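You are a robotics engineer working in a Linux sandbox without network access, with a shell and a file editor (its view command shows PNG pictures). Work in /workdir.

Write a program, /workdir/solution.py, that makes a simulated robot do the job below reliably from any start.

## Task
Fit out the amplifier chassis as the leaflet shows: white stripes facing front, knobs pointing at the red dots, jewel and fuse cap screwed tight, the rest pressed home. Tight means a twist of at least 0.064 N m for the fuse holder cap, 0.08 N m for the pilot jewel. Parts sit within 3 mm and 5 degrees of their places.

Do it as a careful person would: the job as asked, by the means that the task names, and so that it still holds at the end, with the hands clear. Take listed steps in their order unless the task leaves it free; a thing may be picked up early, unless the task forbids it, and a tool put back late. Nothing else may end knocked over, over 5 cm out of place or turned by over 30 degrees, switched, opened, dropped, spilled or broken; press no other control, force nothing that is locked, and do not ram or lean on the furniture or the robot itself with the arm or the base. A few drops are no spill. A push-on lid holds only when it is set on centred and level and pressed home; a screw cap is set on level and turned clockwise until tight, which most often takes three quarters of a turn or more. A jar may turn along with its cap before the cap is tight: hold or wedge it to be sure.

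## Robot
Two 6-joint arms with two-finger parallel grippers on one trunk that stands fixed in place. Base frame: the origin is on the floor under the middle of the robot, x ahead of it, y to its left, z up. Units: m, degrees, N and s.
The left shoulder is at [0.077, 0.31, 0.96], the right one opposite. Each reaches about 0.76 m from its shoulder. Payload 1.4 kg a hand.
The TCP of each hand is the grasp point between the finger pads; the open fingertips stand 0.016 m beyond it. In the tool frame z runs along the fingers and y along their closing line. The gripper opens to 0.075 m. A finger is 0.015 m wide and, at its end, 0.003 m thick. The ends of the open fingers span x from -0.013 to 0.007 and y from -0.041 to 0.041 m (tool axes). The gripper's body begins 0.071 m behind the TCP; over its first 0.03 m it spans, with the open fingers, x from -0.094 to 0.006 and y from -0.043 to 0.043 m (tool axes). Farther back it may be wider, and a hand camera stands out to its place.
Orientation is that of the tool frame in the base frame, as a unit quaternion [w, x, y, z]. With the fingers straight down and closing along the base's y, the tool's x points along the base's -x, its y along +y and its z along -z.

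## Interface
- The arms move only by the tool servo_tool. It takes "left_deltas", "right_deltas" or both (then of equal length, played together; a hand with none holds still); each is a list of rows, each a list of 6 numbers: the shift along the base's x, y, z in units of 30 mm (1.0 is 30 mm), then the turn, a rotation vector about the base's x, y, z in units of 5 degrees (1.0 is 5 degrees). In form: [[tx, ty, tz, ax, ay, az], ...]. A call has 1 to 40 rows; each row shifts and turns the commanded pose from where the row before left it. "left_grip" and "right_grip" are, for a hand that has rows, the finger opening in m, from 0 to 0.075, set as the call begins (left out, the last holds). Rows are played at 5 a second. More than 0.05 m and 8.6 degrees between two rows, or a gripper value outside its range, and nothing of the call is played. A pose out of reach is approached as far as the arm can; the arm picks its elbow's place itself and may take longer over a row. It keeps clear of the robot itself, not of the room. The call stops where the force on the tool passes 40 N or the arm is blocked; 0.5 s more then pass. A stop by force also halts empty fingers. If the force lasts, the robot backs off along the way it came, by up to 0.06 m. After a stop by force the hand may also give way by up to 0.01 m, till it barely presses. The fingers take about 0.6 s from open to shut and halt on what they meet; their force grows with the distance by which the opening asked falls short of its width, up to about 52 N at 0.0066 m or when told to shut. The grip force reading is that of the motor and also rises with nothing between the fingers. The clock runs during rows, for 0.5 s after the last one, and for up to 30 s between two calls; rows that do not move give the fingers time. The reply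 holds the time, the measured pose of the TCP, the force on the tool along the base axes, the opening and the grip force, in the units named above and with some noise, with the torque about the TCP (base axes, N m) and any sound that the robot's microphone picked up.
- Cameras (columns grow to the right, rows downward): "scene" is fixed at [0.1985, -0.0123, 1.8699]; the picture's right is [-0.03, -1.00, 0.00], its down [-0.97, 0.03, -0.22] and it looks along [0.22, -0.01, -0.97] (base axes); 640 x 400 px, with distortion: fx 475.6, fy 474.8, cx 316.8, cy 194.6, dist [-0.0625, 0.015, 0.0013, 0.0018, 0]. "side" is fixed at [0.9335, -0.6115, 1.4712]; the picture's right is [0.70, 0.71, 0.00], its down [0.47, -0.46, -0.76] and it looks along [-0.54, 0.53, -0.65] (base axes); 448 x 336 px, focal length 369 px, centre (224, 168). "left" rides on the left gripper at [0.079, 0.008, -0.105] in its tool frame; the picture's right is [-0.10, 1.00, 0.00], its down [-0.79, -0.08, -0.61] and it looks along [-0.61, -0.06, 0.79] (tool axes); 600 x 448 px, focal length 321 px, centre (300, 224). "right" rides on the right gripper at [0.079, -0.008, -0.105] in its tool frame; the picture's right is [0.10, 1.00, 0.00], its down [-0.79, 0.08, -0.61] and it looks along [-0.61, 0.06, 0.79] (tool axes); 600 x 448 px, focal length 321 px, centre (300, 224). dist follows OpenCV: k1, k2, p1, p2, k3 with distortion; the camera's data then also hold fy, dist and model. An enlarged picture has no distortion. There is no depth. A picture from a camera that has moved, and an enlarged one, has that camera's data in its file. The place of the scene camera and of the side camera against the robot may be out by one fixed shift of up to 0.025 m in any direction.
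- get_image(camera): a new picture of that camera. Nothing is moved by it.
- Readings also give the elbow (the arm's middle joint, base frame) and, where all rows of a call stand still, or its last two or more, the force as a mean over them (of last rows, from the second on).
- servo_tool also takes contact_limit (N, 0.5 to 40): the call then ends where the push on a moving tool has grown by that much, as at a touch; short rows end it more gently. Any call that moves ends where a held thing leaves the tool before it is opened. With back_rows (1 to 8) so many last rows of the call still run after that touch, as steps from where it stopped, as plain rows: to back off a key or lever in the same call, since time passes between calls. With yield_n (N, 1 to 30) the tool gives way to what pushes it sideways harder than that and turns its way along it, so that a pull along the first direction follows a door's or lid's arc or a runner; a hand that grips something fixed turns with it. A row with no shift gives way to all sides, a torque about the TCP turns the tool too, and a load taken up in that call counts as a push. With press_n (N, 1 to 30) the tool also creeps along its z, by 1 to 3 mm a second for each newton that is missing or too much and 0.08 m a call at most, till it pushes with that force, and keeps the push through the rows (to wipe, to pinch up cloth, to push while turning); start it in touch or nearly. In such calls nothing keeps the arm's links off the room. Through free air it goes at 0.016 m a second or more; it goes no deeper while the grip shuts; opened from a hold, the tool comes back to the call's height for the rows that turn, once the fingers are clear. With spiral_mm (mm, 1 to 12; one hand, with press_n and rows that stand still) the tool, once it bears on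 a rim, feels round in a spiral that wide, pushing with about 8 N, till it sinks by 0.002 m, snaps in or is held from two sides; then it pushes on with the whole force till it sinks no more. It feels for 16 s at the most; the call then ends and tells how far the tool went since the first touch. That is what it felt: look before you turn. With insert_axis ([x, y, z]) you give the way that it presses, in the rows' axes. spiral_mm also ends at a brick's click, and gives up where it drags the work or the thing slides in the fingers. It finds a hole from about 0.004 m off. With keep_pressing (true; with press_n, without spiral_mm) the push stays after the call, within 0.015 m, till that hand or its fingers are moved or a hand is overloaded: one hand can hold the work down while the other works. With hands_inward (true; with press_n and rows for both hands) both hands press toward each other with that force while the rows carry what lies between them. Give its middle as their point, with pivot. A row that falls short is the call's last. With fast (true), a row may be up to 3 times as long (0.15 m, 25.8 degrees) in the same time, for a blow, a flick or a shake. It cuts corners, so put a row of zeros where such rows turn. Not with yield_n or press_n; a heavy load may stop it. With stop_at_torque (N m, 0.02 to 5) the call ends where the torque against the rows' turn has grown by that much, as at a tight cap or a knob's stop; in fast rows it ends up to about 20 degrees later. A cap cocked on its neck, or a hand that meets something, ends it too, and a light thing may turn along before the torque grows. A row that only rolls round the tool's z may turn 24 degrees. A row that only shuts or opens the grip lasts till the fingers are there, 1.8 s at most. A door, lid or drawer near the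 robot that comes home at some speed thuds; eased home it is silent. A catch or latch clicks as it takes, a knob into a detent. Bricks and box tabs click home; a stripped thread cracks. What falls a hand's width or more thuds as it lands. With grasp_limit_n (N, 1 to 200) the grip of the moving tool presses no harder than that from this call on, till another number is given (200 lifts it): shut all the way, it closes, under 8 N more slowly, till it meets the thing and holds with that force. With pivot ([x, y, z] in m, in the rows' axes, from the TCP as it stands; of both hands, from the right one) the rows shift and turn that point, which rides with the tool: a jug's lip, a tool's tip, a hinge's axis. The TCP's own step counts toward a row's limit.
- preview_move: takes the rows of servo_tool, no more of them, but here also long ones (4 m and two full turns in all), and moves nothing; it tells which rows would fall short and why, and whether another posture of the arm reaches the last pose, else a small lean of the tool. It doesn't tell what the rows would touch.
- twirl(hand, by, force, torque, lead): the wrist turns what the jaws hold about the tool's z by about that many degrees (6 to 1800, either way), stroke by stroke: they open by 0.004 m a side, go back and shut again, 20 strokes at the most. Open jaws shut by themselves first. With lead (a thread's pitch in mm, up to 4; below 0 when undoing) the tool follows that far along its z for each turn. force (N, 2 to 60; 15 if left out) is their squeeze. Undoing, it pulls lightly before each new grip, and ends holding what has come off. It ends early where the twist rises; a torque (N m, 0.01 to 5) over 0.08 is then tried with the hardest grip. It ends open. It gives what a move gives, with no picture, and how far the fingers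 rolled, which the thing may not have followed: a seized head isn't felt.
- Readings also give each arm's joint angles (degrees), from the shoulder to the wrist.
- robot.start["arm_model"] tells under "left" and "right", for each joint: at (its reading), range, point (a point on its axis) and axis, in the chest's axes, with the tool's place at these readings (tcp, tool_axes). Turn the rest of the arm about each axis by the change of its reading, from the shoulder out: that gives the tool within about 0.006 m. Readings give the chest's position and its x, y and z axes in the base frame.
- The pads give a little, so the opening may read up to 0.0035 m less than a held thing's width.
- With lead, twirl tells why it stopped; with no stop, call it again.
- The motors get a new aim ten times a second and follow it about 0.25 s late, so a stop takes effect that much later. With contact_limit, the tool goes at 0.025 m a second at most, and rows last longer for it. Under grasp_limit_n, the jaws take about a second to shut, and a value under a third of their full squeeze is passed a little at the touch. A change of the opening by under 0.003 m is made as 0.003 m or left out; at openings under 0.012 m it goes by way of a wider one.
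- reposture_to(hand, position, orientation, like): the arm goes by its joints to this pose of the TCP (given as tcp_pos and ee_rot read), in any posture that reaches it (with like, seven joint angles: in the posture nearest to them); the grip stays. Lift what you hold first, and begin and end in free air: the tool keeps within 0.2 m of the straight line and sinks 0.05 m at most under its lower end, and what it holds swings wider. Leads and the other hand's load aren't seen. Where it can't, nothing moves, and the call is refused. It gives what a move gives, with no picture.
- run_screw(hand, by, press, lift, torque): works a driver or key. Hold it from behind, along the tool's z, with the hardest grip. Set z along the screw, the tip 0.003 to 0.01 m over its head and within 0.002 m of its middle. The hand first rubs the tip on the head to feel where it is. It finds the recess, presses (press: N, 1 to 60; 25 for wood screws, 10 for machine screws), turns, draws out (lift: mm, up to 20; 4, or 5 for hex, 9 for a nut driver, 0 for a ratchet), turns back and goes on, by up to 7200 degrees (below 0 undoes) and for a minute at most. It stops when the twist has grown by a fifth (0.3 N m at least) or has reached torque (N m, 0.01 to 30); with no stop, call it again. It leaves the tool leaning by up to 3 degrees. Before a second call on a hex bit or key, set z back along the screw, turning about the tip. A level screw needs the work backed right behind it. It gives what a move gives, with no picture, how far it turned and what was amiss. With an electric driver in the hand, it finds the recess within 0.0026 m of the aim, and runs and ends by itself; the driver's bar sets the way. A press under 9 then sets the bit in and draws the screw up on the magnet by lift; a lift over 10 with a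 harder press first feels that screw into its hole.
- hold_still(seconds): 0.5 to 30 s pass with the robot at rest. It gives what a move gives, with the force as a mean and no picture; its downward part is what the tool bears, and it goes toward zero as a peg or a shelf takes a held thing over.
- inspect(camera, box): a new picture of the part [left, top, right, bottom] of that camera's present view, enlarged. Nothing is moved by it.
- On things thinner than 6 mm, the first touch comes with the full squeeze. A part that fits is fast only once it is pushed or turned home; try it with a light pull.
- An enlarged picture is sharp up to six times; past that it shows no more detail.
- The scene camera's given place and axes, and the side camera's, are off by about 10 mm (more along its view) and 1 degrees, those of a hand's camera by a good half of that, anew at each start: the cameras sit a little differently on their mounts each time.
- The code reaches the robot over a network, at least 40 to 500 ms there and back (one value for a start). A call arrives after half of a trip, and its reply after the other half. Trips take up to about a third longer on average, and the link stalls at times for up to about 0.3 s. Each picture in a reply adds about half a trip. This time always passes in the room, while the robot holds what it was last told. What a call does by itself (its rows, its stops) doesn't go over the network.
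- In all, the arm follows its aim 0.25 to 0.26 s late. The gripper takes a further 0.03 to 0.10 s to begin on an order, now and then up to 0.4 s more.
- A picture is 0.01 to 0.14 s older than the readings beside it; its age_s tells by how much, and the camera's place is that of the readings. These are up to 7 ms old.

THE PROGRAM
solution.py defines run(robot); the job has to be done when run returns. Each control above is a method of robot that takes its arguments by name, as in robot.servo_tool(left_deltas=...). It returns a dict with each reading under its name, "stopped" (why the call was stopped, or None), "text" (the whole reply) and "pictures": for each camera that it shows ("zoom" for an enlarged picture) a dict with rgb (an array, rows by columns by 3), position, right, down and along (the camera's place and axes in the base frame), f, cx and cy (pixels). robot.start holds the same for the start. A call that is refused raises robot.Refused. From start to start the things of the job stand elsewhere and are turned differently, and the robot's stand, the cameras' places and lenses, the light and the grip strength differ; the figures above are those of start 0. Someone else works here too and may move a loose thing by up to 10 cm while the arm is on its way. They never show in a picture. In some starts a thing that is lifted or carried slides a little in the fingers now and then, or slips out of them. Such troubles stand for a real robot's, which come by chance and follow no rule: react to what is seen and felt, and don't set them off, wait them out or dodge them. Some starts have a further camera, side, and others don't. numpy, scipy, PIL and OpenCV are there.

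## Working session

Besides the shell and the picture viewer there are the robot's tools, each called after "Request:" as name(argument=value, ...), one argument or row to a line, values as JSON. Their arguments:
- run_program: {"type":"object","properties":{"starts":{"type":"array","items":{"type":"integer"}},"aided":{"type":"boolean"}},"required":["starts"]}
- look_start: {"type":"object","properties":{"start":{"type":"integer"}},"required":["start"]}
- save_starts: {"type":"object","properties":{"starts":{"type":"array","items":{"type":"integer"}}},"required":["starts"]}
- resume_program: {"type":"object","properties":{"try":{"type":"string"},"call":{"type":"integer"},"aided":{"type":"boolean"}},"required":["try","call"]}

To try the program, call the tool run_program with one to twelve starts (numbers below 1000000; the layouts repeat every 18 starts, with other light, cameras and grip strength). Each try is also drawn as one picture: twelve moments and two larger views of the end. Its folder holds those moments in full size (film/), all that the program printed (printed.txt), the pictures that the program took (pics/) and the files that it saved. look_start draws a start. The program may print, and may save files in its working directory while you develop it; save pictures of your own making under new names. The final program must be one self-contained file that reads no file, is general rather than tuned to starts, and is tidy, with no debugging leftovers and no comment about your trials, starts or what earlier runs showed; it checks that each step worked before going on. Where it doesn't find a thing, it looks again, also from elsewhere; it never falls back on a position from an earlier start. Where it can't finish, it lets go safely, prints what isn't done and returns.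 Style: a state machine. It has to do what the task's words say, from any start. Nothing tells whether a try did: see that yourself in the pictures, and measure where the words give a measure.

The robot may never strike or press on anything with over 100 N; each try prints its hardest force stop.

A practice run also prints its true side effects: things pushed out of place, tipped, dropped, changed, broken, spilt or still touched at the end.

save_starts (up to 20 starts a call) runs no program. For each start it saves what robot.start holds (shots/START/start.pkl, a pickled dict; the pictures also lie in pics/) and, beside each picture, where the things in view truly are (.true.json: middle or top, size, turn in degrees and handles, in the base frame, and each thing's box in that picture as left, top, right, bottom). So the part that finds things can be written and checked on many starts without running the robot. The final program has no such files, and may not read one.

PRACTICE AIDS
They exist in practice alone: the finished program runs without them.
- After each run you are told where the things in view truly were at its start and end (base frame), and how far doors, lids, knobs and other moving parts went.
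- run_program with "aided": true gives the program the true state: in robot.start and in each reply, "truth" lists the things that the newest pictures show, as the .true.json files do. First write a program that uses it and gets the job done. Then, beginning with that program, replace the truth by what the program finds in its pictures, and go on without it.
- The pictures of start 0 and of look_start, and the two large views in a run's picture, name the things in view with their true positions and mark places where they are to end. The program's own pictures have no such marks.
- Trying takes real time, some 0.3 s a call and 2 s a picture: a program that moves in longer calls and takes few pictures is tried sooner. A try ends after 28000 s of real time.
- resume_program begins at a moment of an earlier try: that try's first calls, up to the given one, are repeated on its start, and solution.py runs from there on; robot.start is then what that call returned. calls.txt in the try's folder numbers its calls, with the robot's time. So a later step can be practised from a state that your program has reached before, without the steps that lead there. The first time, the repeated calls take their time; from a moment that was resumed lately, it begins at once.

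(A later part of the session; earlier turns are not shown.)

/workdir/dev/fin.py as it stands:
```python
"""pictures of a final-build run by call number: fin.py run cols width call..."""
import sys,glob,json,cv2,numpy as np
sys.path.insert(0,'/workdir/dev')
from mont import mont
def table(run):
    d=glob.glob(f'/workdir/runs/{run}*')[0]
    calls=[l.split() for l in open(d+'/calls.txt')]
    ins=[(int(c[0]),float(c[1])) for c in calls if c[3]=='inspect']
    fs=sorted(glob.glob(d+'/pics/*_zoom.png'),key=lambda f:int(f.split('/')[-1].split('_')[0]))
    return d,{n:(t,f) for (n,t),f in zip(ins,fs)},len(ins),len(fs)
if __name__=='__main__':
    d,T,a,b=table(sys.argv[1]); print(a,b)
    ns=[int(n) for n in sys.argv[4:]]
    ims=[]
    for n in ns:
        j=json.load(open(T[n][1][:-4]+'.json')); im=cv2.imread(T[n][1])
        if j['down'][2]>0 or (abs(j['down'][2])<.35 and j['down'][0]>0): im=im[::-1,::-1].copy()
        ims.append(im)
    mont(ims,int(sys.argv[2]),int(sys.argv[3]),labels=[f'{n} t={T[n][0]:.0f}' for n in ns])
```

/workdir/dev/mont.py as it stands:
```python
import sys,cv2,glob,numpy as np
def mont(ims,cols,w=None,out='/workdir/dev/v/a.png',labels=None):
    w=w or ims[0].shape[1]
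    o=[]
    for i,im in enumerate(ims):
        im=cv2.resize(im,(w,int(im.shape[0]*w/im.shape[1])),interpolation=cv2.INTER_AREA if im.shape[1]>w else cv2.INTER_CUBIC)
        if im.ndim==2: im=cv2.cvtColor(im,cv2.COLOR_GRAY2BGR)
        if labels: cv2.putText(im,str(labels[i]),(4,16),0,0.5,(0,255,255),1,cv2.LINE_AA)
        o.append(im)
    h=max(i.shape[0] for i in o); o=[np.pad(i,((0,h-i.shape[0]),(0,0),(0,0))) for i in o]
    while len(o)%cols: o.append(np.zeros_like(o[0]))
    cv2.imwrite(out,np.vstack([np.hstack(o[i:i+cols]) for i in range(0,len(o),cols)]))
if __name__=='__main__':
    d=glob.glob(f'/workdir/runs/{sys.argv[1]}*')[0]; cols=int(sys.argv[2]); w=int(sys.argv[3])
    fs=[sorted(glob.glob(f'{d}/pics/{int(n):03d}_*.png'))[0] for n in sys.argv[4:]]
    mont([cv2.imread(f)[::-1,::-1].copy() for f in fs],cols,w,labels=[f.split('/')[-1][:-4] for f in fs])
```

```bash
cd /workdir; grep -v '#DEV' src/45_sight.py
```

```text
# ---------------------------------------------------------------------------------------------
# Finding parts in pictures
# ---------------------------------------------------------------------------------------------

LEANING = np.sin(14 * DEG)  # a lying part that slopes more than this rests on something at one end


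def hidden(points, eye, solids, balls=()):
    """Which of the points the solids or the balls hide from the eye."""
    rays = unit(eye - points)
    probes = points[:, None] + rays[:, None] * 1.5 * MM * 1.18 ** np.arange(30)[:, None]
    blocked = clearance(np.concatenate([probes, 0 * probes[..., :1]], -1), solids, 0) < -.4 * MM
    if len(balls):
        toward = balls[:, :3] - points[:, None]
        ahead = np.clip((toward * rays[:, None]).sum(-1), 0, length(eye - points)[:, None] - .04)
        blocked |= (length(toward - ahead[..., None] * rays[:, None]) < balls[:, 3] + 1.5 * MM).any(1)
    return blocked


class Picture:
    """A view, prepared for matching: its edges, and the odds of each material against what else is on the bench."""

    def __init__(self, view, white, balls=()):
        self.view, self.balls, self.maps = view, balls, {}
        self.shown = cv2.erode(view.rgb.any(-1).astype(np.uint8), np.ones((5, 5), np.uint8)).astype(np.float32)
        logs = np.log(cv2.GaussianBlur(view.rgb.astype(np.float32), (0, 0), .8) / np.float32(white) + .05)
        self.colours = logs @ np.float32([[1 / 3, 1, 0], [1 / 3, -1, 1], [1 / 3, 0, -1]])
        slopes = cv2.Sobel(self.colours, -1, 1, 0, scale=1 / 8) + 1j * cv2.Sobel(self.colours, -1, 0, 1, scale=1 / 8)
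        doubled = (slopes ** 2).sum(-1)
        doubled *= self.shown / (np.abs(doubled) + np.float32(.03 ** 2))
        self.edges = np.dstack([doubled.real, doubled.imag])
        plate = np.full_like(self.shown, .01)
        view.paint(plate, PLATE.top(), .6)
        self.ground = sum(share * self.density(name) for name, share in GROUND.items()) + plate * self.density("plate") + .05
        self.others = self.ground + .1 * self.density("red plug")

    def density(self, name):
        mean, spread, _ = map(np.float32, MATERIALS[name])
        return (1 + (((self.colours - mean) / spread) ** 2).sum(-1) / 6) ** -4.5 / np.float32(14 * spread.prod())

    def edge_map(self, blur):
        if blur not in self.maps:
            sharp = cv2.GaussianBlur(self.edges, (0, 0), blur)
            self.maps[blur] = (sharp - cv2.GaussianBlur(sharp, (0, 0), 2.5 * blur)) * (1 + .6 * blur)
        return self.maps[blur]

    def odds(self, name):
        if name not in self.maps:
            share = MATERIALS[name][2]
            self.maps[name] = np.clip(np.log(share + (1 - share) * self.density(name) / self.others), -2, 2) * self.shown / 2
        return self.maps[name]

    def read(self, image, points):
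        pixels = self.view.project(points).astype(np.float32)
        batches = np.array_split(pixels, 1 + len(pixels) // 30000)
        return np.concatenate([cv2.remap(image, rows, None, cv2.INTER_LINEAR) for rows in batches])


class Look:
    """What a picture should show of a part near some pose: stretches of edge and patches of material."""

    def __init__(self, picture, kind, pose, solids=None, patches=150):
        self.picture, view = picture, picture.view
        eye = carry(invert(pose), view.eye)
        self.scale = view.focal / max(view.depth(kind.middle(pose)), .03)

        areas = np.maximum((kind.faces[:, 3:6] * unit(eye - kind.faces[:, :3])).sum(1), 0)
        chosen = np.searchsorted(np.cumsum(areas), (np.arange(patches) + .5) * areas.sum() / patches)
        faces = kind.faces[chosen]
        rays = unit(eye - kind.edges[:, :3])
        one, other = (kind.edges[:, 6:9] * rays).sum(1) > 0, (kind.edges[:, 9:12] * rays).sum(1) > 0
        edges = kind.edges[(one != other) | (one & (kind.edges[:, 12] > 0))]

        points = np.vstack([faces[:, :3], edges[:, :3]])
        outer = ~hidden(points, eye, kind.opaque)
        placed = carry(pose, points)
        pixels = view.project(placed)
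        seen = outer & view.shows(pixels, 2) & (picture.read(picture.shown, placed[None])[0] > .9)
        if solids is not None:
            seen[seen] = ~hidden(placed[seen], view.eye, solids, picture.balls)
        self.share = seen[:patches].sum() / max(outer[:patches].sum(), 1)
        faces, self.patch = faces[seen[:patches]], areas.sum() / patches
        normals, rays = unit(faces[:, 3:6]), unit(eye - faces[:, :3])
        mirrors_ground = (2 * (normals * rays).sum(1)[:, None] * normals - rays) @ pose[2, :3] < 0
        self.faces = faces[~mirrors_ground | (faces[:, 6] != NAMES.index("silver"))]
        edges = edges[seen[patches:]]
        spans = (view.project(carry(pose, edges[:, :3] + edges[:, 3:6])) - pixels[patches:][seen[patches:]]) @ (1, 1j)
        weights = -spans ** 2 / np.maximum(np.abs(spans), 1e-6) / self.scale
        self.points, self.weights = edges[:, :3], np.c_[weights.real, weights.imag]
        self.span, self.area = np.abs(weights).sum(), len(faces) * self.patch

    def edge_support(self, poses, blur):
        """The length of the part's edges that the picture bears out, at each of these poses."""
        if not len(self.points):
            return np.zeros(len(poses))
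        image = self.picture.edge_map(2 ** int(np.clip(np.log2(blur * self.scale) + .5, 0, 3)))
        return np.einsum("nmk,mk->n", self.picture.read(image, carry(poses, self.points)), self.weights)

    def colour_support(self, poses):
        """The area of the part that has the right colours, less that which has wrong ones."""
        support = np.zeros(len(poses))
        for material in np.unique(self.faces[:, 6]):
            points = carry(poses, self.faces[self.faces[:, 6] == material, :3])
            support += self.picture.read(self.picture.odds(NAMES[int(material)]), points).sum(1)
        return support * self.patch


@dataclass
class Match:
    """A fitted pose, with how well edges and colours agree (up to about 1) and how much was in sight."""
    pose: np.ndarray
    score: float
    edges: float
    colours: float
    share: float


def fit(kind, guess, spread, pictures, solids=(), rest=None, colour=100.0, rounds=4):
    """The pose near the guess that suits the pictures best.

    Each row of `spread` is a shift and a turn about the part's middle by which the guess may be off.
    `rest`, if given, lowers poses onto what lies under them.
    """
    random = np.random.default_rng(0)
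    spread, middle = np.asarray(spread, float), shift(z=kind.length / 2)
    mean, root = np.zeros(len(spread)), np.eye(len(spread))

    def poses(draws):
        moved = advance(guess @ middle, draws @ spread) @ invert(middle)
        return rest(moved) if rest else moved

    for stage in range(rounds):
        looks = [Look(picture, kind, poses(mean[None])[0], solids) for picture in pictures]
        for _ in range(3):
            draws = mean + np.vstack([0 * mean, random.normal(size=(150 if stage else 600, len(mean))) @ root])
            tried = poses(draws)
            blur = .3 * np.sqrt(carry(tried, [(0, 0, 0), (0, 0, kind.length)])[..., :2].var(0).sum() / 4)
            scores = sum(look.edge_support(tried, blur) + colour * look.colour_support(tried) for look in looks)
            scores -= 2 * MM * (draws ** 2).sum(1) + (2.5 * kind.middle(tried)[:, 2] if rest else 0)
            best = draws[np.argsort(-scores)[:20]]
            mean = best[:3].mean(0)
            root = np.linalg.cholesky(.8 * (best - mean).T @ (best - mean) / len(best) + .2 * root.T @ root).T
    return judge(kind, poses(mean[None])[0], pictures, solids, colour)


def judge(kind, pose, pictures, solids=(), colour=100.0, blur=.3 * MM):
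    looks = [Look(picture, kind, pose, solids) for picture in pictures]
    edges = sum(look.edge_support(pose[None], blur)[0] for look in looks)
    colours = sum(look.colour_support(pose[None])[0] for look in looks)
    return Match(pose, edges + colour * colours, edges / max(sum(look.span for look in looks), 1e-6),
                 colours / max(sum(look.area for look in looks), 1e-9), max(look.share for look in looks))


def upright(pose):
    return abs(pose[2, 2]) > .9


def level(points, floors):
    """The height of what lies under each point: the table or one of these boxes."""
    heights = np.full(points.shape[:-1], TABLE)
    for floor in floors:
        over = (np.abs((points - floor.pose[:3, 3]) @ floor.pose[:3, :2]) < floor.half[:2] - 1.5 * MM).all(-1)
        heights[over] = np.maximum(heights[over], floor.pose[2, 3] + floor.half[2])
    return heights


def lowered(kind, poses, floors):
    """The poses, lowered or raised till the part touches what lies under it."""
    if kind is KNOB:
        points = carry(poses, kind.edges[kind.edges[:, 12] > 0, :3])[..., None, :]
    else:
        axis = poses[..., None, None, :3, 2]
        across = unit(np.cross(axis, (1e-6, 0, 1)))
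        angles = np.array([-50, -25, 0, 25, 50, 180])[:, None] * DEG
        under = np.cos(angles) * np.cross(axis, across) + np.sin(angles) * across
        points = poses[..., None, None, :3, 3] + axis * kind.profile[:, None, :1] + under * kind.profile[:, None, 1:]
    return shift(z=(level(points, floors) - points[..., 2]).max((-1, -2))) @ poses


def leanings(kind, pose, floors):
    """Poses near that of a lying part in which it would lean on the edge of a floor: foot down, and foot up."""
    axis = unit(pose[:3, 2] * (1, 1, 0))
    middles = kind.middle(pose) + np.outer(np.linspace(-.24, .24, 9) * kind.length, axis)
    yaws = np.arctan2(axis[1], axis[0]) + np.array([-20, 0, 20, 160, 180, 200]) * DEG
    poses = shift(*middles.T)[:, None, None] @ turn(2, yaws)[:, None] @ turn(1, np.arange(25, 91, 5) * DEG)
    poses = poses.reshape(-1, *poses.shape[2:]) @ shift(z=-kind.length / 2)
    groups = []
    for poses in (lowered(kind, poses, floors), lowered(kind, kind.flipped(poses), floors)):
        lowest = kind.middle(poses)[..., 2].argmin(1)
        poses = poses[lowest > 0, lowest[lowest > 0]]
        groups.append(poses[np.abs(poses[:, 2, 2]) > LEANING])
    return groups


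def freedom(kind, pose, distance, angle):
    """The ways in which a resting part may be off a pose, for `fit`."""
    rows = [(distance, 0, 0, 0, 0, 0), (0, distance, 0, 0, 0, 0)]
    if not upright(pose):
        slope = angle * (1.3 if kind is SHIELD or abs(pose[2, 2]) > LEANING else .2)
        rows.append((0, 0, 0, *unit(np.cross(pose[:3, 2], UP)) * slope))
    if not upright(pose) or kind is KNOB:
        rows.append((0, 0, 0, 0, 0, angle))
    if not upright(pose) and kind is KNOB:
        rows.append((0, 0, 0, *pose[:3, 2] * .6 * angle))
    return rows


def rough_scores(kind, poses, picture, bare):
    """Colour support of many poses at once, where the mask `bare` is set, regardless of what hides what."""
    areas = length(kind.faces[:, 3:6])
    faces = kind.faces[np.searchsorted(np.cumsum(areas), (np.arange(144) + .5) * areas.sum() / 144)]
    rays = unit(carry(invert(poses), picture.view.eye))
    scores = np.zeros(len(poses))
    for material in np.unique(faces[:, 6]):
        own = faces[faces[:, 6] == material]
        odds = picture.read(cv2.blur(picture.odds(NAMES[int(material)]) * bare, (3, 3)), carry(poses, own[:, :3]))
        scores += (odds * np.maximum(rays @ unit(own[:, 3:6]).T, 0)).sum(1)
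    return scores


def stances(kind, step=15):
    """The ways in which a part can come to rest, at all headings that make a difference."""
    yaws = turn(2, np.arange(0, 360, step) * DEG)
    if kind is KNOB:
        return np.concatenate(yaws @ KNOB_STANCES[:, None])
    return np.concatenate([yaws[:1], yaws @ turn(1, 90 * DEG)])


def candidates(kind, picture, bare, floors):
    """Resting poses of a part that the picture suggests, the likeliest first."""
    view, (material, height) = picture.view, kind.mark
    scale = view.focal / view.depth(view.on_level(view.size / 2, TABLE))
    marks = cv2.GaussianBlur(np.maximum(picture.odds(material), 0) * bare, (0, 0), .5 * kind.radius * scale)
    step = max(1, round(.3 * kind.radius * scale))
    coarse = marks[::step, ::step]
    order = np.argsort(-coarse.ravel())[:320]
    pixels = step * np.c_[order % coarse.shape[1], order // coarse.shape[1]][coarse.ravel()[order] > .08]
    if not len(pixels):
        return
    poses = []
    for stance in stances(kind):
        rise = max(stance[2, 2] * height * MM, kind.radius)
        ground = level(view.on_level(pixels, TRAY + rise), floors)
        spots = view.on_level(pixels, ground[:, None] + rise)
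        poses.append(shift(*spots.T) @ stance @ shift(z=-height * MM))
    poses = np.concatenate(poses)
    poses = poses[np.argsort(-rough_scores(kind, poses, picture, bare))[:4000]]
    middles = kind.middle(poses)
    while len(poses):
        yield poses[0]
        turned = (np.abs(poses[:, :3, 2] @ poses[0, :3, 2]) < .7) & (kind is not KNOB)
        others = turned | (length(middles - middles[0]) > max(kind.length / 2, 1.5 * kind.radius))
        poses, middles = poses[others], middles[others]


def fit_resting(kind, guess, pictures, solids, floors):
    """Fits a part that stands or lies on something, trying it also the other ways round."""
    def rest(poses):
        return lowered(kind, poses, floors)

    def fitted(pose):
        return fit(kind, pose, freedom(kind, pose, 4 * MM, 10 * DEG), pictures, solids, rest)

    def best_of(match, groups, margin=1):
        starts = [max(poses, key=lambda pose: judge(kind, pose, pictures, solids, blur=MM).score) for poses in groups if len(poses)]
        return max([match, *map(fitted, starts)], key=lambda other: other.score * (margin if other is match else 1))

    match = fitted(guess)
    if kind is KNOB:
        others = rest(shift(*kind.middle(match.pose)) @ stances(kind, 20) @ shift(z=-kind.length / 2))
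        return best_of(match, np.split(others, len(KNOB_STANCES)))
    others, (x, y, z) = [kind.flipped(match.pose)], match.pose[:3, 2]
    if upright(guess):
        return best_of(match, [others]) if kind is SHIELD else match
    if abs(z) > .1 and kind is not SHIELD:
        flat = shift(*kind.middle(match.pose)) @ turn(2, np.arctan2(y, x)) @ turn(1, 90 * DEG) @ shift(z=-kind.length / 2)
        others += [flat, kind.flipped(flat)]
    match = best_of(match, [[pose] for pose in others])
    match = best_of(match, leanings(kind, match.pose, floors), 1.2)
    if kind is SHIELD and wrong_way_round(match.pose, pictures, solids):
        return fitted(kind.flipped(match.pose))
    return match


def wall(pose, eye, radius, heights, angles):
    """A grid of points on the wall of a part, at angles from where that faces the eye; and those angles in its frame."""
    x, y, _ = carry(invert(pose), eye)
    angles = np.arctan2(y, x) + angles
    points = np.broadcast_arrays(radius * np.cos(angles), radius * np.sin(angles), heights[:, None])
    return carry(pose, np.stack(points, -1)), angles


def wrong_way_round(pose, pictures, solids):
    """Whether the bead that runs round a shield near its open end shows at the other end instead."""
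    evidence = 0
    for picture in pictures:
        view = picture.view
        points = wall(pose, view.eye, SHIELD.radius, np.linspace(0, SHIELD.length, 125), np.linspace(-50, 50, 21) * DEG)[0]
        grey = np.log(picture.read(cv2.GaussianBlur(view.rgb.mean(-1, np.float32), (0, 0), .7), points) + 10)
        ripples = np.abs(grey[:-6] + grey[6:] - 2 * grey[3:-3])
        beads = points[[18, -19]]
        seen = view.shows(view.project(beads), 8) & ~hidden(beads.reshape(-1, 3), view.eye, solids, picture.balls).reshape(2, -1)
        seen = seen.all(0) & (abs(unit(view.eye - SHIELD.middle(pose)) @ pose[:3, 2]) < .93)
        if seen.sum() > 8:
            foot, top = (np.median(rows[11:22, seen].max(0)) + .02 for rows in (ripples, ripples[::-1]))
            evidence += np.log(top / foot)
    return bool(evidence > .6)


def stripe_turn(kind, pose, picture, solids):
    """The turn about its axis that a part has beyond its pose, going by its white stripe; None if that does not show."""
    foot, top, radius = MM * np.array(STRIPES[kind])
    step = .5 * DEG
    points, angles = wall(pose, picture.view.eye, radius, np.linspace(foot, top, 15), np.arange(-160, 161) * step)
    whiteness = np.median(np.log(picture.read(picture.view.rgb, points).min(-1) + 8.0), 0)
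    rise, width = whiteness[10:] - whiteness[:-10], round(STRIPE_WIDTH / radius / step)
    response = np.minimum(rise[:-width], -rise[width:])
    response[hidden(points[7], picture.view.eye, solids, picture.balls)[5 + width // 2:][:len(response)]] = 0
    places = np.arange(len(response))
    weights = np.maximum(response - .5 * response.max(), 0) * (np.abs(places - np.argmax(response)) < 12)
    if response.max() < .4:
        return None
    return wrap(angles[0] + (np.average(places, weights=weights) + 5 + width / 2) * step - np.pi)
```

```bash
cd /workdir; awk '$2>400 && $2<575' runs/054_start185/calls.txt | awk '{printf "%s:%d%s ", $1,$2,($4=="inspect"?"i":($4=="servo_tool"?"":"R"))}' | fold -w 220;  python3 dev/fin.py 054_start185 4 380 352 354 364 366 377 381 385 389 390 392 416 457 462 463 464 488
```

```text
248:400 249:401 250:403 251:404 252:406 253:407 254:408 255:410 256:411i 257:411i 258:413 259:414 260:415 261:417 262:418 263:419 264:420 265:420i 266:423 267:425 268:426 269:427 270:429 271:429i 272:430i 273:436 274:437
R 275:437i 276:437i 277:438i 278:438i 279:438i 280:438i 281:439i 282:441i 283:441i 284:443i 285:449 286:449i 287:451 288:453 289:454 290:455 291:456 292:457 293:458 294:462 295:468 296:468i 297:469i 298:469i 299:471 300:
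472 301:473 302:474 303:482 304:482i 305:483i 306:484 307:486 308:491 309:492R 310:495 311:496 312:497 313:498 314:500 315:501 316:501 317:502 318:504 319:509 320:510R 321:510i 322:510i 323:511i 324:511i 325:511i 326:512
i 327:512i 328:519 329:519i 330:519i 331:525 332:526R 333:526i 334:526i 335:526i 336:527i 337:527i 338:527i 339:528i 340:531i 341:536 342:536i 343:541 344:542R 345:542i 346:542i 347:542i 348:543i 349:543i 350:544i 351:54
4i 352:573i 580 580Traceback (most recent call last):
  File "/workdir/dev/fin.py", line 16, in <module>
    j=json.load(open(T[n][1][:-4]+'.json')); im=cv2.imread(T[n][1])
                     ~^^^
KeyError: 457
```

```bash
cd /workdir; python3 dev/fin.py 054_start185 4 380 284 286 296 297 298 304 305 328 329 330 340 342 352 354 364 366
```

```text
580 580Traceback (most recent call last):
  File "/workdir/dev/fin.py", line 16, in <module>
    j=json.load(open(T[n][1][:-4]+'.json')); im=cv2.imread(T[n][1])
                     ~^^^
KeyError: 328
```

```bash
cd /workdir; sed -i 's/ns=\[int(n) for n in sys.argv\[4:\]\]/ns=[int(n) for n in sys.argv[4:] if int(n) in T]/' dev/fin.py; python3 dev/fin.py 054_start185 4 380 284 286 296 297 298 304 305 329 330 340 342 352 354 364 366 377
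```

```text
580 580
```

View /workdir/dev/v/a.png

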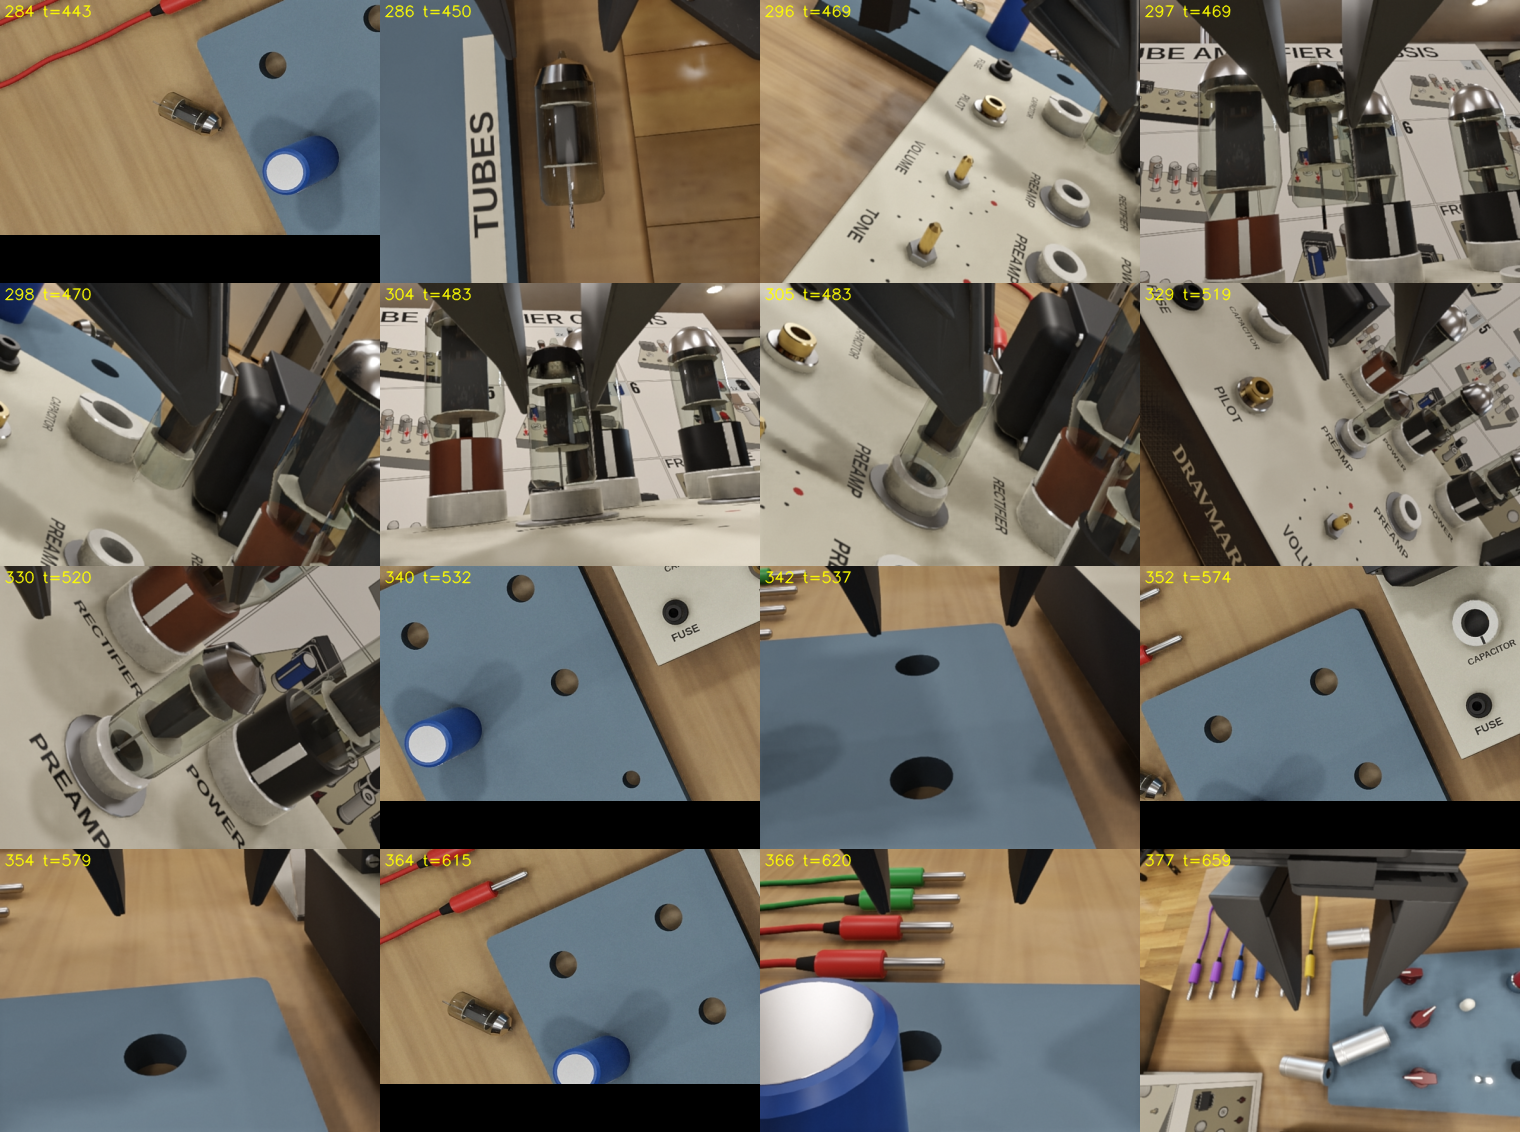

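```bash
cd /workdir; cat > solution.py <<'E'
def run(robot):
    s = robot.start
    print({k: v for k, v in s.items() if k.endswith(("tcp_pos", "ee_rot", "grip_width", "ft_force")) or k in ("t", "stopped")})
    for camera in ("left", "right", "scene"):
        r = robot.get_image(camera=camera)
    for thing in r.get("truth", []):
        if "preamp" in str(thing) or "shield" in str(thing):
            print(str(thing)[:330])
E
```

```text
(no output)
```

Request:
resume_program(
  try="054_start185",
  call=310,
  aided=true,
)

```text
start 185: the program ran to its end; ended at 497 s after 3 calls; force stops 0; side effects: none; picture: runs/055_start185/film.png
truly, at the start (base frame, m): mains fuse middle [0.463, -0.195, 0.761], turned -90.0 degrees; rectifier tube middle [0.583, 0.4, 0.801], turned -90.0 degrees; power tube middle [0.583, 0.31, 0.791], turned -90.0 degrees; power tube middle [0.503, 0.31, 0.791], turned -90.0 degrees; preamp tube middle [0.575, 0.479, 0.75], turned 130.0 degrees; preamp tube middle [0.332, 0.346, 0.75], turned -91.0 degrees; preamp tube middle [0.447, 0.478, 0.75], turned 139.0 degrees; tube shield middle [0.652, -0.201, 0.762], turned 74.0 degrees; tube shield middle [0.585, -0.228, 0.77], turned -68.0 degrees; tube shield middle [0.601, -0.384, 0.754], turned 1.0 degrees; can capacitor middle [0.503, 0.4, 0.786], turned -90.0 degrees; pilot bulb middle [0.463, -0.275, 0.76], turned -90.0 degrees; fuse holder cap middle [0.422, -0.205, 0.766], turned 18.0 degrees; pilot jewel middle [0.403, -0.3, 0.772], turned -90.0 degrees; pointer knob middle [0.525, -0.195, 0.765], turned -90.0 degrees; pointer knob middle [0.513, -0.262, 0.765], turned 127.0 degrees
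truly, at the end (base frame, m): rectifier tube middle [0.645, 0.1, 0.854], turned -90.0 degrees; power tube middle [0.645, -0.024, 0.844], turned -90.0 degrees; power tube middle [0.645, 0.038, 0.844], turned -90.0 degrees; preamp tube middle [0.575, 0.479, 0.75], turned 130.0 degrees; preamp tube middle [0.583, 0.07, 0.83], turned 157.0 degrees; preamp tube middle [0.447, 0.478, 0.75], turned 139.0 degrees; tube shield middle [0.652, -0.201, 0.762], turned 74.0 degrees; tube shield middle [0.585, -0.228, 0.77], turned -68.0 degrees; tube shield middle [0.601, -0.384, 0.754], turned 1.0 degrees; can capacitor middle [0.503, 0.4, 0.786], turned -90.0 degrees; fuse holder cap middle [0.422, -0.205, 0.766], turned 18.0 degrees; pilot jewel middle [0.403, -0.3, 0.772], turned -90.0 degrees; pointer knob middle [0.525, -0.195, 0.765], turned -90.0 degrees; pointer knob middle [0.513, -0.262, 0.765], turned 127.0 degrees; pointer knob middle [0.525, -0.315, 0.765], turned -90.0 degrees; amplifier chassis middle [0.585, 0.05, 0.8], turned -90.0 degrees
{'stopped': None, 't': 495.5, 'left_tcp_pos': [0.5617, 0.0737, 0.8902], 'left_ee_rot': [0.251, 0.123, 0.96, -0.031], 'left_ft_force': [-6.8, 2.9, -1.1], 'left_grip_width': 0.0297, 'right_tcp_pos': [0.1207, -0.6363, 1.0866], 'right_ee_rot': [0.238, 0.607, 0.732, -0.197], 'right_ft_force': [0.4, -0.4, 0.1], 'right_grip_width': 0.0423}
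{'name': 'preamp tube', 'centre': [0.575, 0.479, 0.75], 'size': [0.021, 0.021, 0.057], 'yaw': 130.0, 'tilt': 90, 'foot_top_z': [0.737, 0.763]}
{'name': 'preamp tube', 'centre': [0.583, 0.07, 0.83], 'size': [0.021, 0.021, 0.057], 'yaw': 157.0, 'tilt': 0, 'foot_top_z': [0.801, 0.858]}
{'name': 'preamp tube', 'centre': [0.447, 0.478, 0.75], 'size': [0.021, 0.021, 0.057], 'yaw': 139.0, 'tilt': 90, 'foot_top_z': [0.737, 0.763]}
{'name': 'tube shield', 'centre': [0.652, -0.201, 0.762], 'size': [0.027, 0.027, 0.062], 'yaw': 74.0, 'tilt': 73, 'foot_top_z': [0.735, 0.789]}
{'name': 'tube shield', 'centre': [0.585, -0.228, 0.77], 'size': [0.027, 0.027, 0.062], 'yaw': -68.0, 'tilt': 90, 'foot_top_z': [0.754, 0.786]}
{'name': 'tube shield', 'centre': [0.601, -0.384, 0.754], 'size': [0.027, 0.027, 0.062], 'yaw': 1.0, 'tilt': 90, 'foot_top_z': [0.74, 0.767]}
```

```bash
cd /workdir; ls runs/055_start185/pics | head -20; sed -n '303,320p' runs/054_start185/calls.txt | tr '\n' ';'
```

```text
350_left.json
350_left.png
351_right.json
351_right.png
352_scene.json
352_scene.png
303 482.4 s servo_tool;304 482.6 s inspect;305 483.0 s inspect;306 484.6 s servo_tool;307 486.0 s servo_tool;308 491.6 s servo_tool;309 492.5 s reposture_to;310 495.5 s servo_tool;311 496.6 s servo_tool;312 497.8 s servo_tool;313 498.9 s servo_tool;314 500.0 s servo_tool;315 501.0 s servo_tool;316 501.9 s servo_tool;317 502.8 s servo_tool;318 504.2 s servo_tool;319 509.4 s servo_tool;320 510.3 s reposture_to;
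```

Request:
resume_program(
  try="054_start185",
  call=314,
  aided=true,
)

```text
start 185: the program ran to its end; ended at 501 s after 3 calls; force stops 0; side effects: none; picture: runs/056_start185/film.png
truly, at the start (base frame, m): mains fuse middle [0.463, -0.195, 0.761], turned -90.0 degrees; rectifier tube middle [0.583, 0.4, 0.801], turned -90.0 degrees; power tube middle [0.583, 0.31, 0.791], turned -90.0 degrees; power tube middle [0.503, 0.31, 0.791], turned -90.0 degrees; preamp tube middle [0.575, 0.479, 0.75], turned 130.0 degrees; preamp tube middle [0.332, 0.346, 0.75], turned -91.0 degrees; preamp tube middle [0.447, 0.478, 0.75], turned 139.0 degrees; tube shield middle [0.652, -0.201, 0.762], turned 74.0 degrees; tube shield middle [0.585, -0.228, 0.77], turned -68.0 degrees; tube shield middle [0.601, -0.384, 0.754], turned 1.0 degrees; can capacitor middle [0.503, 0.4, 0.786], turned -90.0 degrees; pilot bulb middle [0.463, -0.275, 0.76], turned -90.0 degrees; fuse holder cap middle [0.422, -0.205, 0.766], turned 18.0 degrees; pilot jewel middle [0.403, -0.3, 0.772], turned -90.0 degrees; pointer knob middle [0.525, -0.195, 0.765], turned -90.0 degrees; pointer knob middle [0.513, -0.262, 0.765], turned 127.0 degrees
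truly, at the end (base frame, m): rectifier tube middle [0.645, 0.1, 0.854], turned -90.0 degrees; power tube middle [0.645, -0.024, 0.844], turned -90.0 degrees; power tube middle [0.645, 0.038, 0.844], turned -90.0 degrees; preamp tube middle [0.575, 0.479, 0.75], turned 130.0 degrees; preamp tube middle [0.583, 0.07, 0.83], turned 157.0 degrees; preamp tube middle [0.447, 0.478, 0.75], turned 139.0 degrees; tube shield middle [0.652, -0.201, 0.762], turned 74.0 degrees; tube shield middle [0.585, -0.228, 0.77], turned -68.0 degrees; tube shield middle [0.601, -0.384, 0.754], turned 1.0 degrees; can capacitor middle [0.503, 0.4, 0.786], turned -90.0 degrees; fuse holder cap middle [0.422, -0.205, 0.766], turned 18.0 degrees; pilot jewel middle [0.403, -0.3, 0.772], turned -90.0 degrees; pointer knob middle [0.525, -0.195, 0.765], turned -90.0 degrees; pointer knob middle [0.513, -0.262, 0.765], turned 127.0 degrees; pointer knob middle [0.525, -0.315, 0.765], turned -90.0 degrees; amplifier chassis middle [0.585, 0.05, 0.8], turned -90.0 degrees
{'stopped': None, 't': 500.0, 'left_tcp_pos': [0.5835, 0.0698, 0.8419], 'left_ee_rot': [0.247, 0.12, 0.961, -0.032], 'left_ft_force': [-2.9, 0.8, -0.1], 'left_grip_width': 0.0297, 'right_tcp_pos': [0.1207, -0.6363, 1.0866], 'right_ee_rot': [0.238, 0.607, 0.732, -0.197], 'right_ft_force': [0.3, -0.2, 0.0], 'right_grip_width': 0.0423}
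{'name': 'preamp tube', 'centre': [0.575, 0.479, 0.75], 'size': [0.021, 0.021, 0.057], 'yaw': 130.0, 'tilt': 90, 'foot_top_z': [0.737, 0.763]}
{'name': 'preamp tube', 'centre': [0.583, 0.07, 0.83], 'size': [0.021, 0.021, 0.057], 'yaw': 157.0, 'tilt': 0, 'foot_top_z': [0.801, 0.858]}
{'name': 'preamp tube', 'centre': [0.447, 0.478, 0.75], 'size': [0.021, 0.021, 0.057], 'yaw': 139.0, 'tilt': 90, 'foot_top_z': [0.737, 0.763]}
{'name': 'tube shield', 'centre': [0.652, -0.201, 0.762], 'size': [0.027, 0.027, 0.062], 'yaw': 74.0, 'tilt': 73, 'foot_top_z': [0.735, 0.789]}
{'name': 'tube shield', 'centre': [0.585, -0.228, 0.77], 'size': [0.027, 0.027, 0.062], 'yaw': -68.0, 'tilt': 90, 'foot_top_z': [0.754, 0.786]}
{'name': 'tube shield', 'centre': [0.601, -0.384, 0.754], 'size': [0.027, 0.027, 0.062], 'yaw': 1.0, 'tilt': 90, 'foot_top_z': [0.74, 0.767]}
```

```bash
cd /workdir; grep -v '#DEV' src/50_robot.py | sed -n '/^class Arm/,$p'
```

```text
class Arm:
    """One arm with its gripper and its camera, moved and read in true poses."""
    ROW = np.array([.03] * 3 + [5 * DEG] * 3)

    def __init__(self, robot, side):
        self.robot, self.side = robot, side
        self.origin = shift(.06, .3 * SIDES[side], .96)
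        self.rest = np.array([80 * SIDES[side], -5, 75, 60, 0, 0]) * DEG
        self.camera = HandCamera(robot, self)
        self.q, self.lag = None, np.zeros(6)
        self.snaps, self.pops = 0, []  # how many parts it has heard go home, and where it was when any came loose
        self.read(robot.start)
        self.aim, self.opening = self.reading, self.width
        self.model = ArmModel(ROUGH_BASE @ self.origin, invert(self.aim) @ self.camera.whole.pose)

    def read(self, reply):
        w, *axis = reply[self.side + "_ee_rot"]
        angle = 2 * np.arctan2(np.linalg.norm(axis), w)
        self.reply, self.width = reply, reply[self.side + "_grip_width"]
        heard = "".join(line for line in reply["text"].splitlines() if "heard" in line)
        self.snaps += "snap" in heard
        if "pop" in heard:
            self.pops.append(self.tool[:2, 3])
        self.track(frame(rotation(unit(np.array(axis)) * angle), reply[self.side + "_tcp_pos"]))

    def track(self, reading):
        q = inverse(invert(self.origin) @ reading)
        if self.q is not None:
            self.lag = np.clip(self.lag + q - self.q, -ArmModel.BACKLASH, ArmModel.BACKLASH)
        self.q, self.reading = q, reading

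    @property
    def tool(self):
        return self.model.tool(self.q, self.lag)

    @property
    def aimed(self):
        return inverse(invert(self.origin) @ self.aim)

    @property
    def parked(self):
        return np.abs(self.q - self.rest).max() < 5 * DEG

    @property
    def beam(self):
        return BEAM.moved(self.model.base @ invert(self.origin))

    def play(self, steps, grip=None, **options):
        """Plays steps of the aim, given in the robot's axes; the robot takes shifts in tenths of a millimetre."""
        steps = np.array(steps)
        steps[:, :3] = np.diff(steps[:, :3].cumsum(0).round(4), axis=0, prepend=0)
        if grip is not None:
            self.opening = options[self.side + "_grip"] = float(np.clip(grip, 0, .075))
        for first in range(0, len(steps), 40):
            rows = steps[first:first + 40]
            self.read(self.robot.servo_tool(**{self.side + "_deltas": (rows / self.ROW).tolist()}, **options))
            for row in rows:
                self.aim = advance(self.aim, row)
            short = [line for line in self.reply["text"].splitlines() if "out of reach" in line]
            reason = self.reply["stopped"] or "".join(short)  # a row that falls short ends the call too
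            if not reason and self.reply[self.side + "_joint angles"][3] * DEG < FOREARM_CRANK:
                reason = "the elbow has gone past the stretch"
            if reason:
                self.regain()
                raise Stopped(reason)

    def regain(self):
        """Sets the aim to where the arm is, elbow up; a stop, or many rows, leave it at an unknown place nearby."""
        self.aim, reply = self.reading, self.reply
        posture = list(reply[self.side + "_joint angles"])
        posture[3] = max(posture[3], 45)
        try:
            self.read(self.robot.reposture_to(hand=self.side, position=reply[self.side + "_tcp_pos"],
                                              orientation=reply[self.side + "_ee_rot"], like=posture))
        except self.robot.Refused:
            pass

    def steps_through(self, angles, stretch=1):
        """Steps of the aim through these motor angles."""
        aims = [self.aim, *(self.origin @ forward(np.asarray(angles)))]
        steps = []
        for before, after in zip(aims, aims[1:]):
            step = gap(before, after)
            count = int(max(length(step[:3]) / .048, length(step[3:]) / (8.4 * DEG)) / stretch) + 1
            steps += [step / count] * count
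        return steps

    def follow(self, waypoints, **options):
        """Moves through motor angles along straight lines between them, easing in and out."""
        angles = np.array([self.q, *waypoints])
        fine = np.concatenate([np.linspace(a, b, 12, endpoint=False) for a, b in zip(angles, angles[1:])] + [angles[-1:]])
        tools = forward(fine)
        lengths = [max(length(step[:3]) / .044, length(step[3:]) / (7.8 * DEG), 1e-6) for step in map(gap, tools, tools[1:])]
        along = np.r_[0, np.cumsum(lengths)]
        speeds = np.ones(int(along[-1]) + 2)
        speeds[[0, -1]] = .5
        stations = np.cumsum(speeds) / speeds.sum() * along[-1]
        self.play(self.steps_through(np.stack([np.interp(stations, along, joint) for joint in fine.T], -1)), **options)

    def glide(self, tool, speed=.06, slack=0.0):
        """Moves along a straight line to a true pose."""
        start = self.tool
        whole = gap(start, tool)
        count = int(max(length(whole[:3]), .25 * length(whole[3:])) / (.2 * speed)) + 1
        tools = advance(start, np.linspace(0, whole, count + 1)[1:])
        self.play(self.steps_through(self.model.motor_angles(tools) + slack))

    def approach(self, tool, way, distances):
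        """Closes in on a true pose along `way`; tells by how much the joints trail their aim in doing so."""
        slack = np.zeros(6)
        for index, distance in enumerate(distances):
            station = shift(*-way * distance) @ tool
            aim = self.model.motor_angles(station) + slack
            self.play(self.steps_through([(self.aimed + aim) / 2, aim]))
            if index and length(gap(self.tool, station)[:3]) > 8 * MM:
                raise Trouble("something is in the hand's way")
            slack += (self.aimed - self.q + self.lag - slack) * (.7 if index else 1)
        return slack

    def settle(self, tool, tolerance=MM, tries=2):
        """Shifts the aim till the tool rests at a true pose; tells how far it is still off; its height counts less."""
        def miss():
            return length(gap(self.tool, tool)[:3] * (1, 1, .5))

        for _ in range(tries):
            if miss() > tolerance:
                change = self.model.motor_angles(tool) - self.model.motor_angles(self.tool)
                self.play(self.steps_through([self.aimed + .8 * change]))
        return miss()

    def give(self, q, force, point):
        """How far the aim has to lie beyond the motor angles q for the hand to press with forces at a point."""
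        axes, lever = self.model.base[:3, :3], point - self.model.tool(q)[:3, 3]
        return np.concatenate([force @ axes, np.cross(lever, force) @ axes], -1) @ jacobian(q) / STIFFNESS

    def shove(self, q, force, point):
        """Presses down briefly, leaning the push only as far as the soft joints need to bear it."""
        lean = np.stack(np.meshgrid(*[np.linspace(-.5, .5, 21)] * 2), -1).reshape(-1, 2)
        give = self.give(q, force * np.c_[lean, -np.ones(len(lean))], point)
        strain = np.maximum((np.abs(give) / MOST_GIVE).max(1), 1) - np.minimum(joint_room(q + give), 0) / (10 * DEG)
        best = np.argmin(strain + 4 * (lean ** 2).sum(1))
        self.play(self.steps_through(q + np.outer((.2, .4, .4, 1, 1, .4, .03), give[best]), 3), fast=True)

    def grip(self, opening, force=200):
        self.play([np.zeros(6)] * (1 if opening else 2), opening, grasp_limit_n=force)

    def balls(self, q, load=None, opening=None):
        """Balls that fill the fingers, the rest of the hand, what it holds and the arm at these motor angles."""
        fingers = finger_balls(self.width if opening is None else opening)
        hand = np.vstack([fingers, BODY] if load is None else [fingers, BODY, load])
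        return np.concatenate([carry_balls(self.model.tool(q), hand), arm_balls(self.model.base, q)], -2)

    def solids(self, margin=.035):
        """The room that the other arm has to leave this one."""
        balls = [] if self.parked else self.balls(self.q)
        return [Solid.cylinder(shift(*centre), radius + margin, -radius - margin, radius + margin)
                for *centre, radius in balls if radius != 19 * MM and (radius > .01 or radius < 2 * MM)]

    def route(self, goal, solids, load=None, opening=None, preferred=()):
        """Waypoints to motor angles that keep off the solids, the more so the farther from both ends; or None."""
        ends, solids = self.balls(np.array([self.q, goal]), load, opening), [*solids, self.beam]
        tight = clearance(ends, solids)

        def clear(margin, *vias):
            q = [np.linspace(a, b, 2 + int(np.abs(b - a).max() / (1.5 * DEG))) for a, b in zip(vias, vias[1:])]
            balls = self.balls(np.concatenate(q), load, opening)
            away = length(balls[:, None, 0, :3] - ends[:, 0, :3])
            return (clearance(balls, solids, .03) >= np.minimum((tight + .15 * away).min(1) - 1.5 * MM, margin)).all()

        def travel(vias):
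            return np.abs(np.diff([self.q, *vias, goal], axis=0) * (1, 1, 1, .7, .7, .4)).sum()

        if joint_room(goal) < -2 * DEG:
            return None
        for vias in preferred:
            if joint_room(vias).min() > DEG and clear(.028, self.q, *vias, goal):
                return [*vias, goal]
        rises = np.outer((0, 4, 8, 13, 19, 26, 35), (0, -1, 0, .6, 0, 0))
        swerves = np.vstack([rises, np.random.default_rng(0).normal((0, -15, 10, 5, 0, 0), (8, 10, 15, 15, 12, 8), (40, 6))])
        for detours, margin in [(rises[:1], .018), (rises, .018), (swerves, .018), (swerves, .011)]:
            firsts, lasts = ([via for via in np.clip(end + detours * DEG, JOINT_LOW + DEG, JOINT_HIGH - DEG)
                              if clear(margin, end, via)] for end in (self.q, goal))
            pairs = sorted(((first, last) for first in firsts for last in lasts), key=travel)
            for first, last in pairs[:50] + pairs[50::8]:
                if clear(margin, first, last):
                    return [first, last, goal]
        return None

    def move(self, goal, solids, load=None, opening=None, preferred=()):
        route = self.route(goal, solids, load, opening, preferred)
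        if not route:
            raise Trouble("no clear way for the arm")
        self.follow(route, grip=opening)

    def outlooks(self, target, distances, solids, aside=(12 * DEG, 24 * DEG), count=8000):
        """Motor angles at which the camera has the target beside the fingers, and where the camera is then."""
        low, high = (-np.pi, 0, -np.pi, aside[0], distances[0]), (np.pi, 70 * DEG, np.pi, aside[1], distances[1])
        yaw, pitch, roll, tilt, distance = np.random.default_rng(0).uniform(low, high, (count, 5)).T
        axes = turn(2, yaw) @ turn(1, np.pi - pitch) @ turn(2, roll)
        cameras = axes @ self.model.mount @ turn(0, tilt)
        eyes = target - cameras[:, :3, 2] * distance[:, None]
        q = self.model.motor_angles(shift(*(eyes - cameras[:, :3, 3]).T) @ axes)
        able = (joint_room(q) > 8 * DEG) & (np.abs(q[:, 4]) < 62 * DEG) & (np.abs(q[:, 5]) < 95 * DEG)
        able[able] = clearance(self.balls(q[able]), [*solids, self.beam], .04) > .03
        return q[able], eyes[able]

    def sight(self, view, found):
        """Corrects the arm's model by a pose of its camera that the lettering has given."""
        if found:
            self.model.learn(self.q, self.lag, *found[:2])
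            self.camera.balance(view.at(found[0]))
```

```bash
cd /workdir; cat > solution.py <<'E'
def run(robot):
    s = robot.start
    print(s["text"][:900])
    for camera in ("left", "right", "scene"):
        r = robot.get_image(camera=camera)
    for thing in r.get("truth", []):
        if "preamp" in str(thing) and thing["centre"][2] > .79:
            print(str(thing)[:330])
E
```

```text
(no output)
```

Request:
resume_program(
  try="054_start185",
  call=315,
  aided=true,
)

```text
start 185: the program ran to its end; ended at 502 s after 3 calls; force stops 0; side effects: none; picture: runs/057_start185/film.png
truly, at the start (base frame, m): mains fuse middle [0.463, -0.195, 0.761], turned -90.0 degrees; rectifier tube middle [0.583, 0.4, 0.801], turned -90.0 degrees; power tube middle [0.583, 0.31, 0.791], turned -90.0 degrees; power tube middle [0.503, 0.31, 0.791], turned -90.0 degrees; preamp tube middle [0.575, 0.479, 0.75], turned 130.0 degrees; preamp tube middle [0.332, 0.346, 0.75], turned -91.0 degrees; preamp tube middle [0.447, 0.478, 0.75], turned 139.0 degrees; tube shield middle [0.652, -0.201, 0.762], turned 74.0 degrees; tube shield middle [0.585, -0.228, 0.77], turned -68.0 degrees; tube shield middle [0.601, -0.384, 0.754], turned 1.0 degrees; can capacitor middle [0.503, 0.4, 0.786], turned -90.0 degrees; pilot bulb middle [0.463, -0.275, 0.76], turned -90.0 degrees; fuse holder cap middle [0.422, -0.205, 0.766], turned 18.0 degrees; pilot jewel middle [0.403, -0.3, 0.772], turned -90.0 degrees; pointer knob middle [0.525, -0.195, 0.765], turned -90.0 degrees; pointer knob middle [0.513, -0.262, 0.765], turned 127.0 degrees
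truly, at the end (base frame, m): rectifier tube middle [0.645, 0.1, 0.854], turned -90.0 degrees; power tube middle [0.645, -0.024, 0.844], turned -90.0 degrees; power tube middle [0.645, 0.038, 0.844], turned -90.0 degrees; preamp tube middle [0.575, 0.479, 0.75], turned 130.0 degrees; preamp tube middle [0.583, 0.07, 0.83], turned 157.0 degrees; preamp tube middle [0.447, 0.478, 0.75], turned 139.0 degrees; tube shield middle [0.652, -0.201, 0.762], turned 74.0 degrees; tube shield middle [0.585, -0.228, 0.77], turned -68.0 degrees; tube shield middle [0.601, -0.384, 0.754], turned 1.0 degrees; can capacitor middle [0.503, 0.4, 0.786], turned -90.0 degrees; fuse holder cap middle [0.422, -0.205, 0.766], turned 18.0 degrees; pilot jewel middle [0.403, -0.3, 0.772], turned -90.0 degrees; pointer knob middle [0.525, -0.195, 0.765], turned -90.0 degrees; pointer knob middle [0.513, -0.262, 0.765], turned 127.0 degrees; pointer knob middle [0.525, -0.315, 0.765], turned -90.0 degrees; amplifier chassis middle [0.585, 0.05, 0.8], turned -90.0 degrees
t: 501.0
left_tcp_pos: [0.5855, 0.0692, 0.842]
left_ee_rot: [0.249, 0.12, 0.96, -0.032]
left_ft_force: [-2.1, 0.4, -0.1]
left_wrist_torque: [0.01, -0.04, -0.01]
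left_grip_width: 0.0297
left_gripper_force: 0.1
left_joint angles: [24.4, 58.6, 0.0, 50.6, 42.0, 94.9, 9.0]
left_elbow: [0.283, 0.198, 1.0981]
right_tcp_pos: [0.1207, -0.6363, 1.0866]
right_ee_rot: [0.238, 0.607, 0.732, -0.197]
right_ft_force: [0.3, -0.3, -0.1]
right_wrist_torque: [0.0, 0.03, -0.02]
right_grip_width: 0.0423
right_gripper_force: 0.0
right_joint angles: [-79.9, -4.7, 0.0, 89.0, 59.7, 89.6, -0.4]
right_elbow: [0.0601, -0.2979, 1.2231]
left joints allow a turn about the tool's z of: [130.0, -110.0]
chest position: [-0.0001, 0.0, 0.9601]
chest axes: [[1.0, 0.0, 0.0], [0.0, 1.0, 0.0], [0.0, 0.0, 1.0]]
{'name': 'preamp tube', 'centre': [0.583, 0.07, 0.83], 'size': [0.021, 0.021, 0.057], 'yaw': 157.0, 'tilt': 0, 'foot_top_z': [0.801, 0.858]}
```

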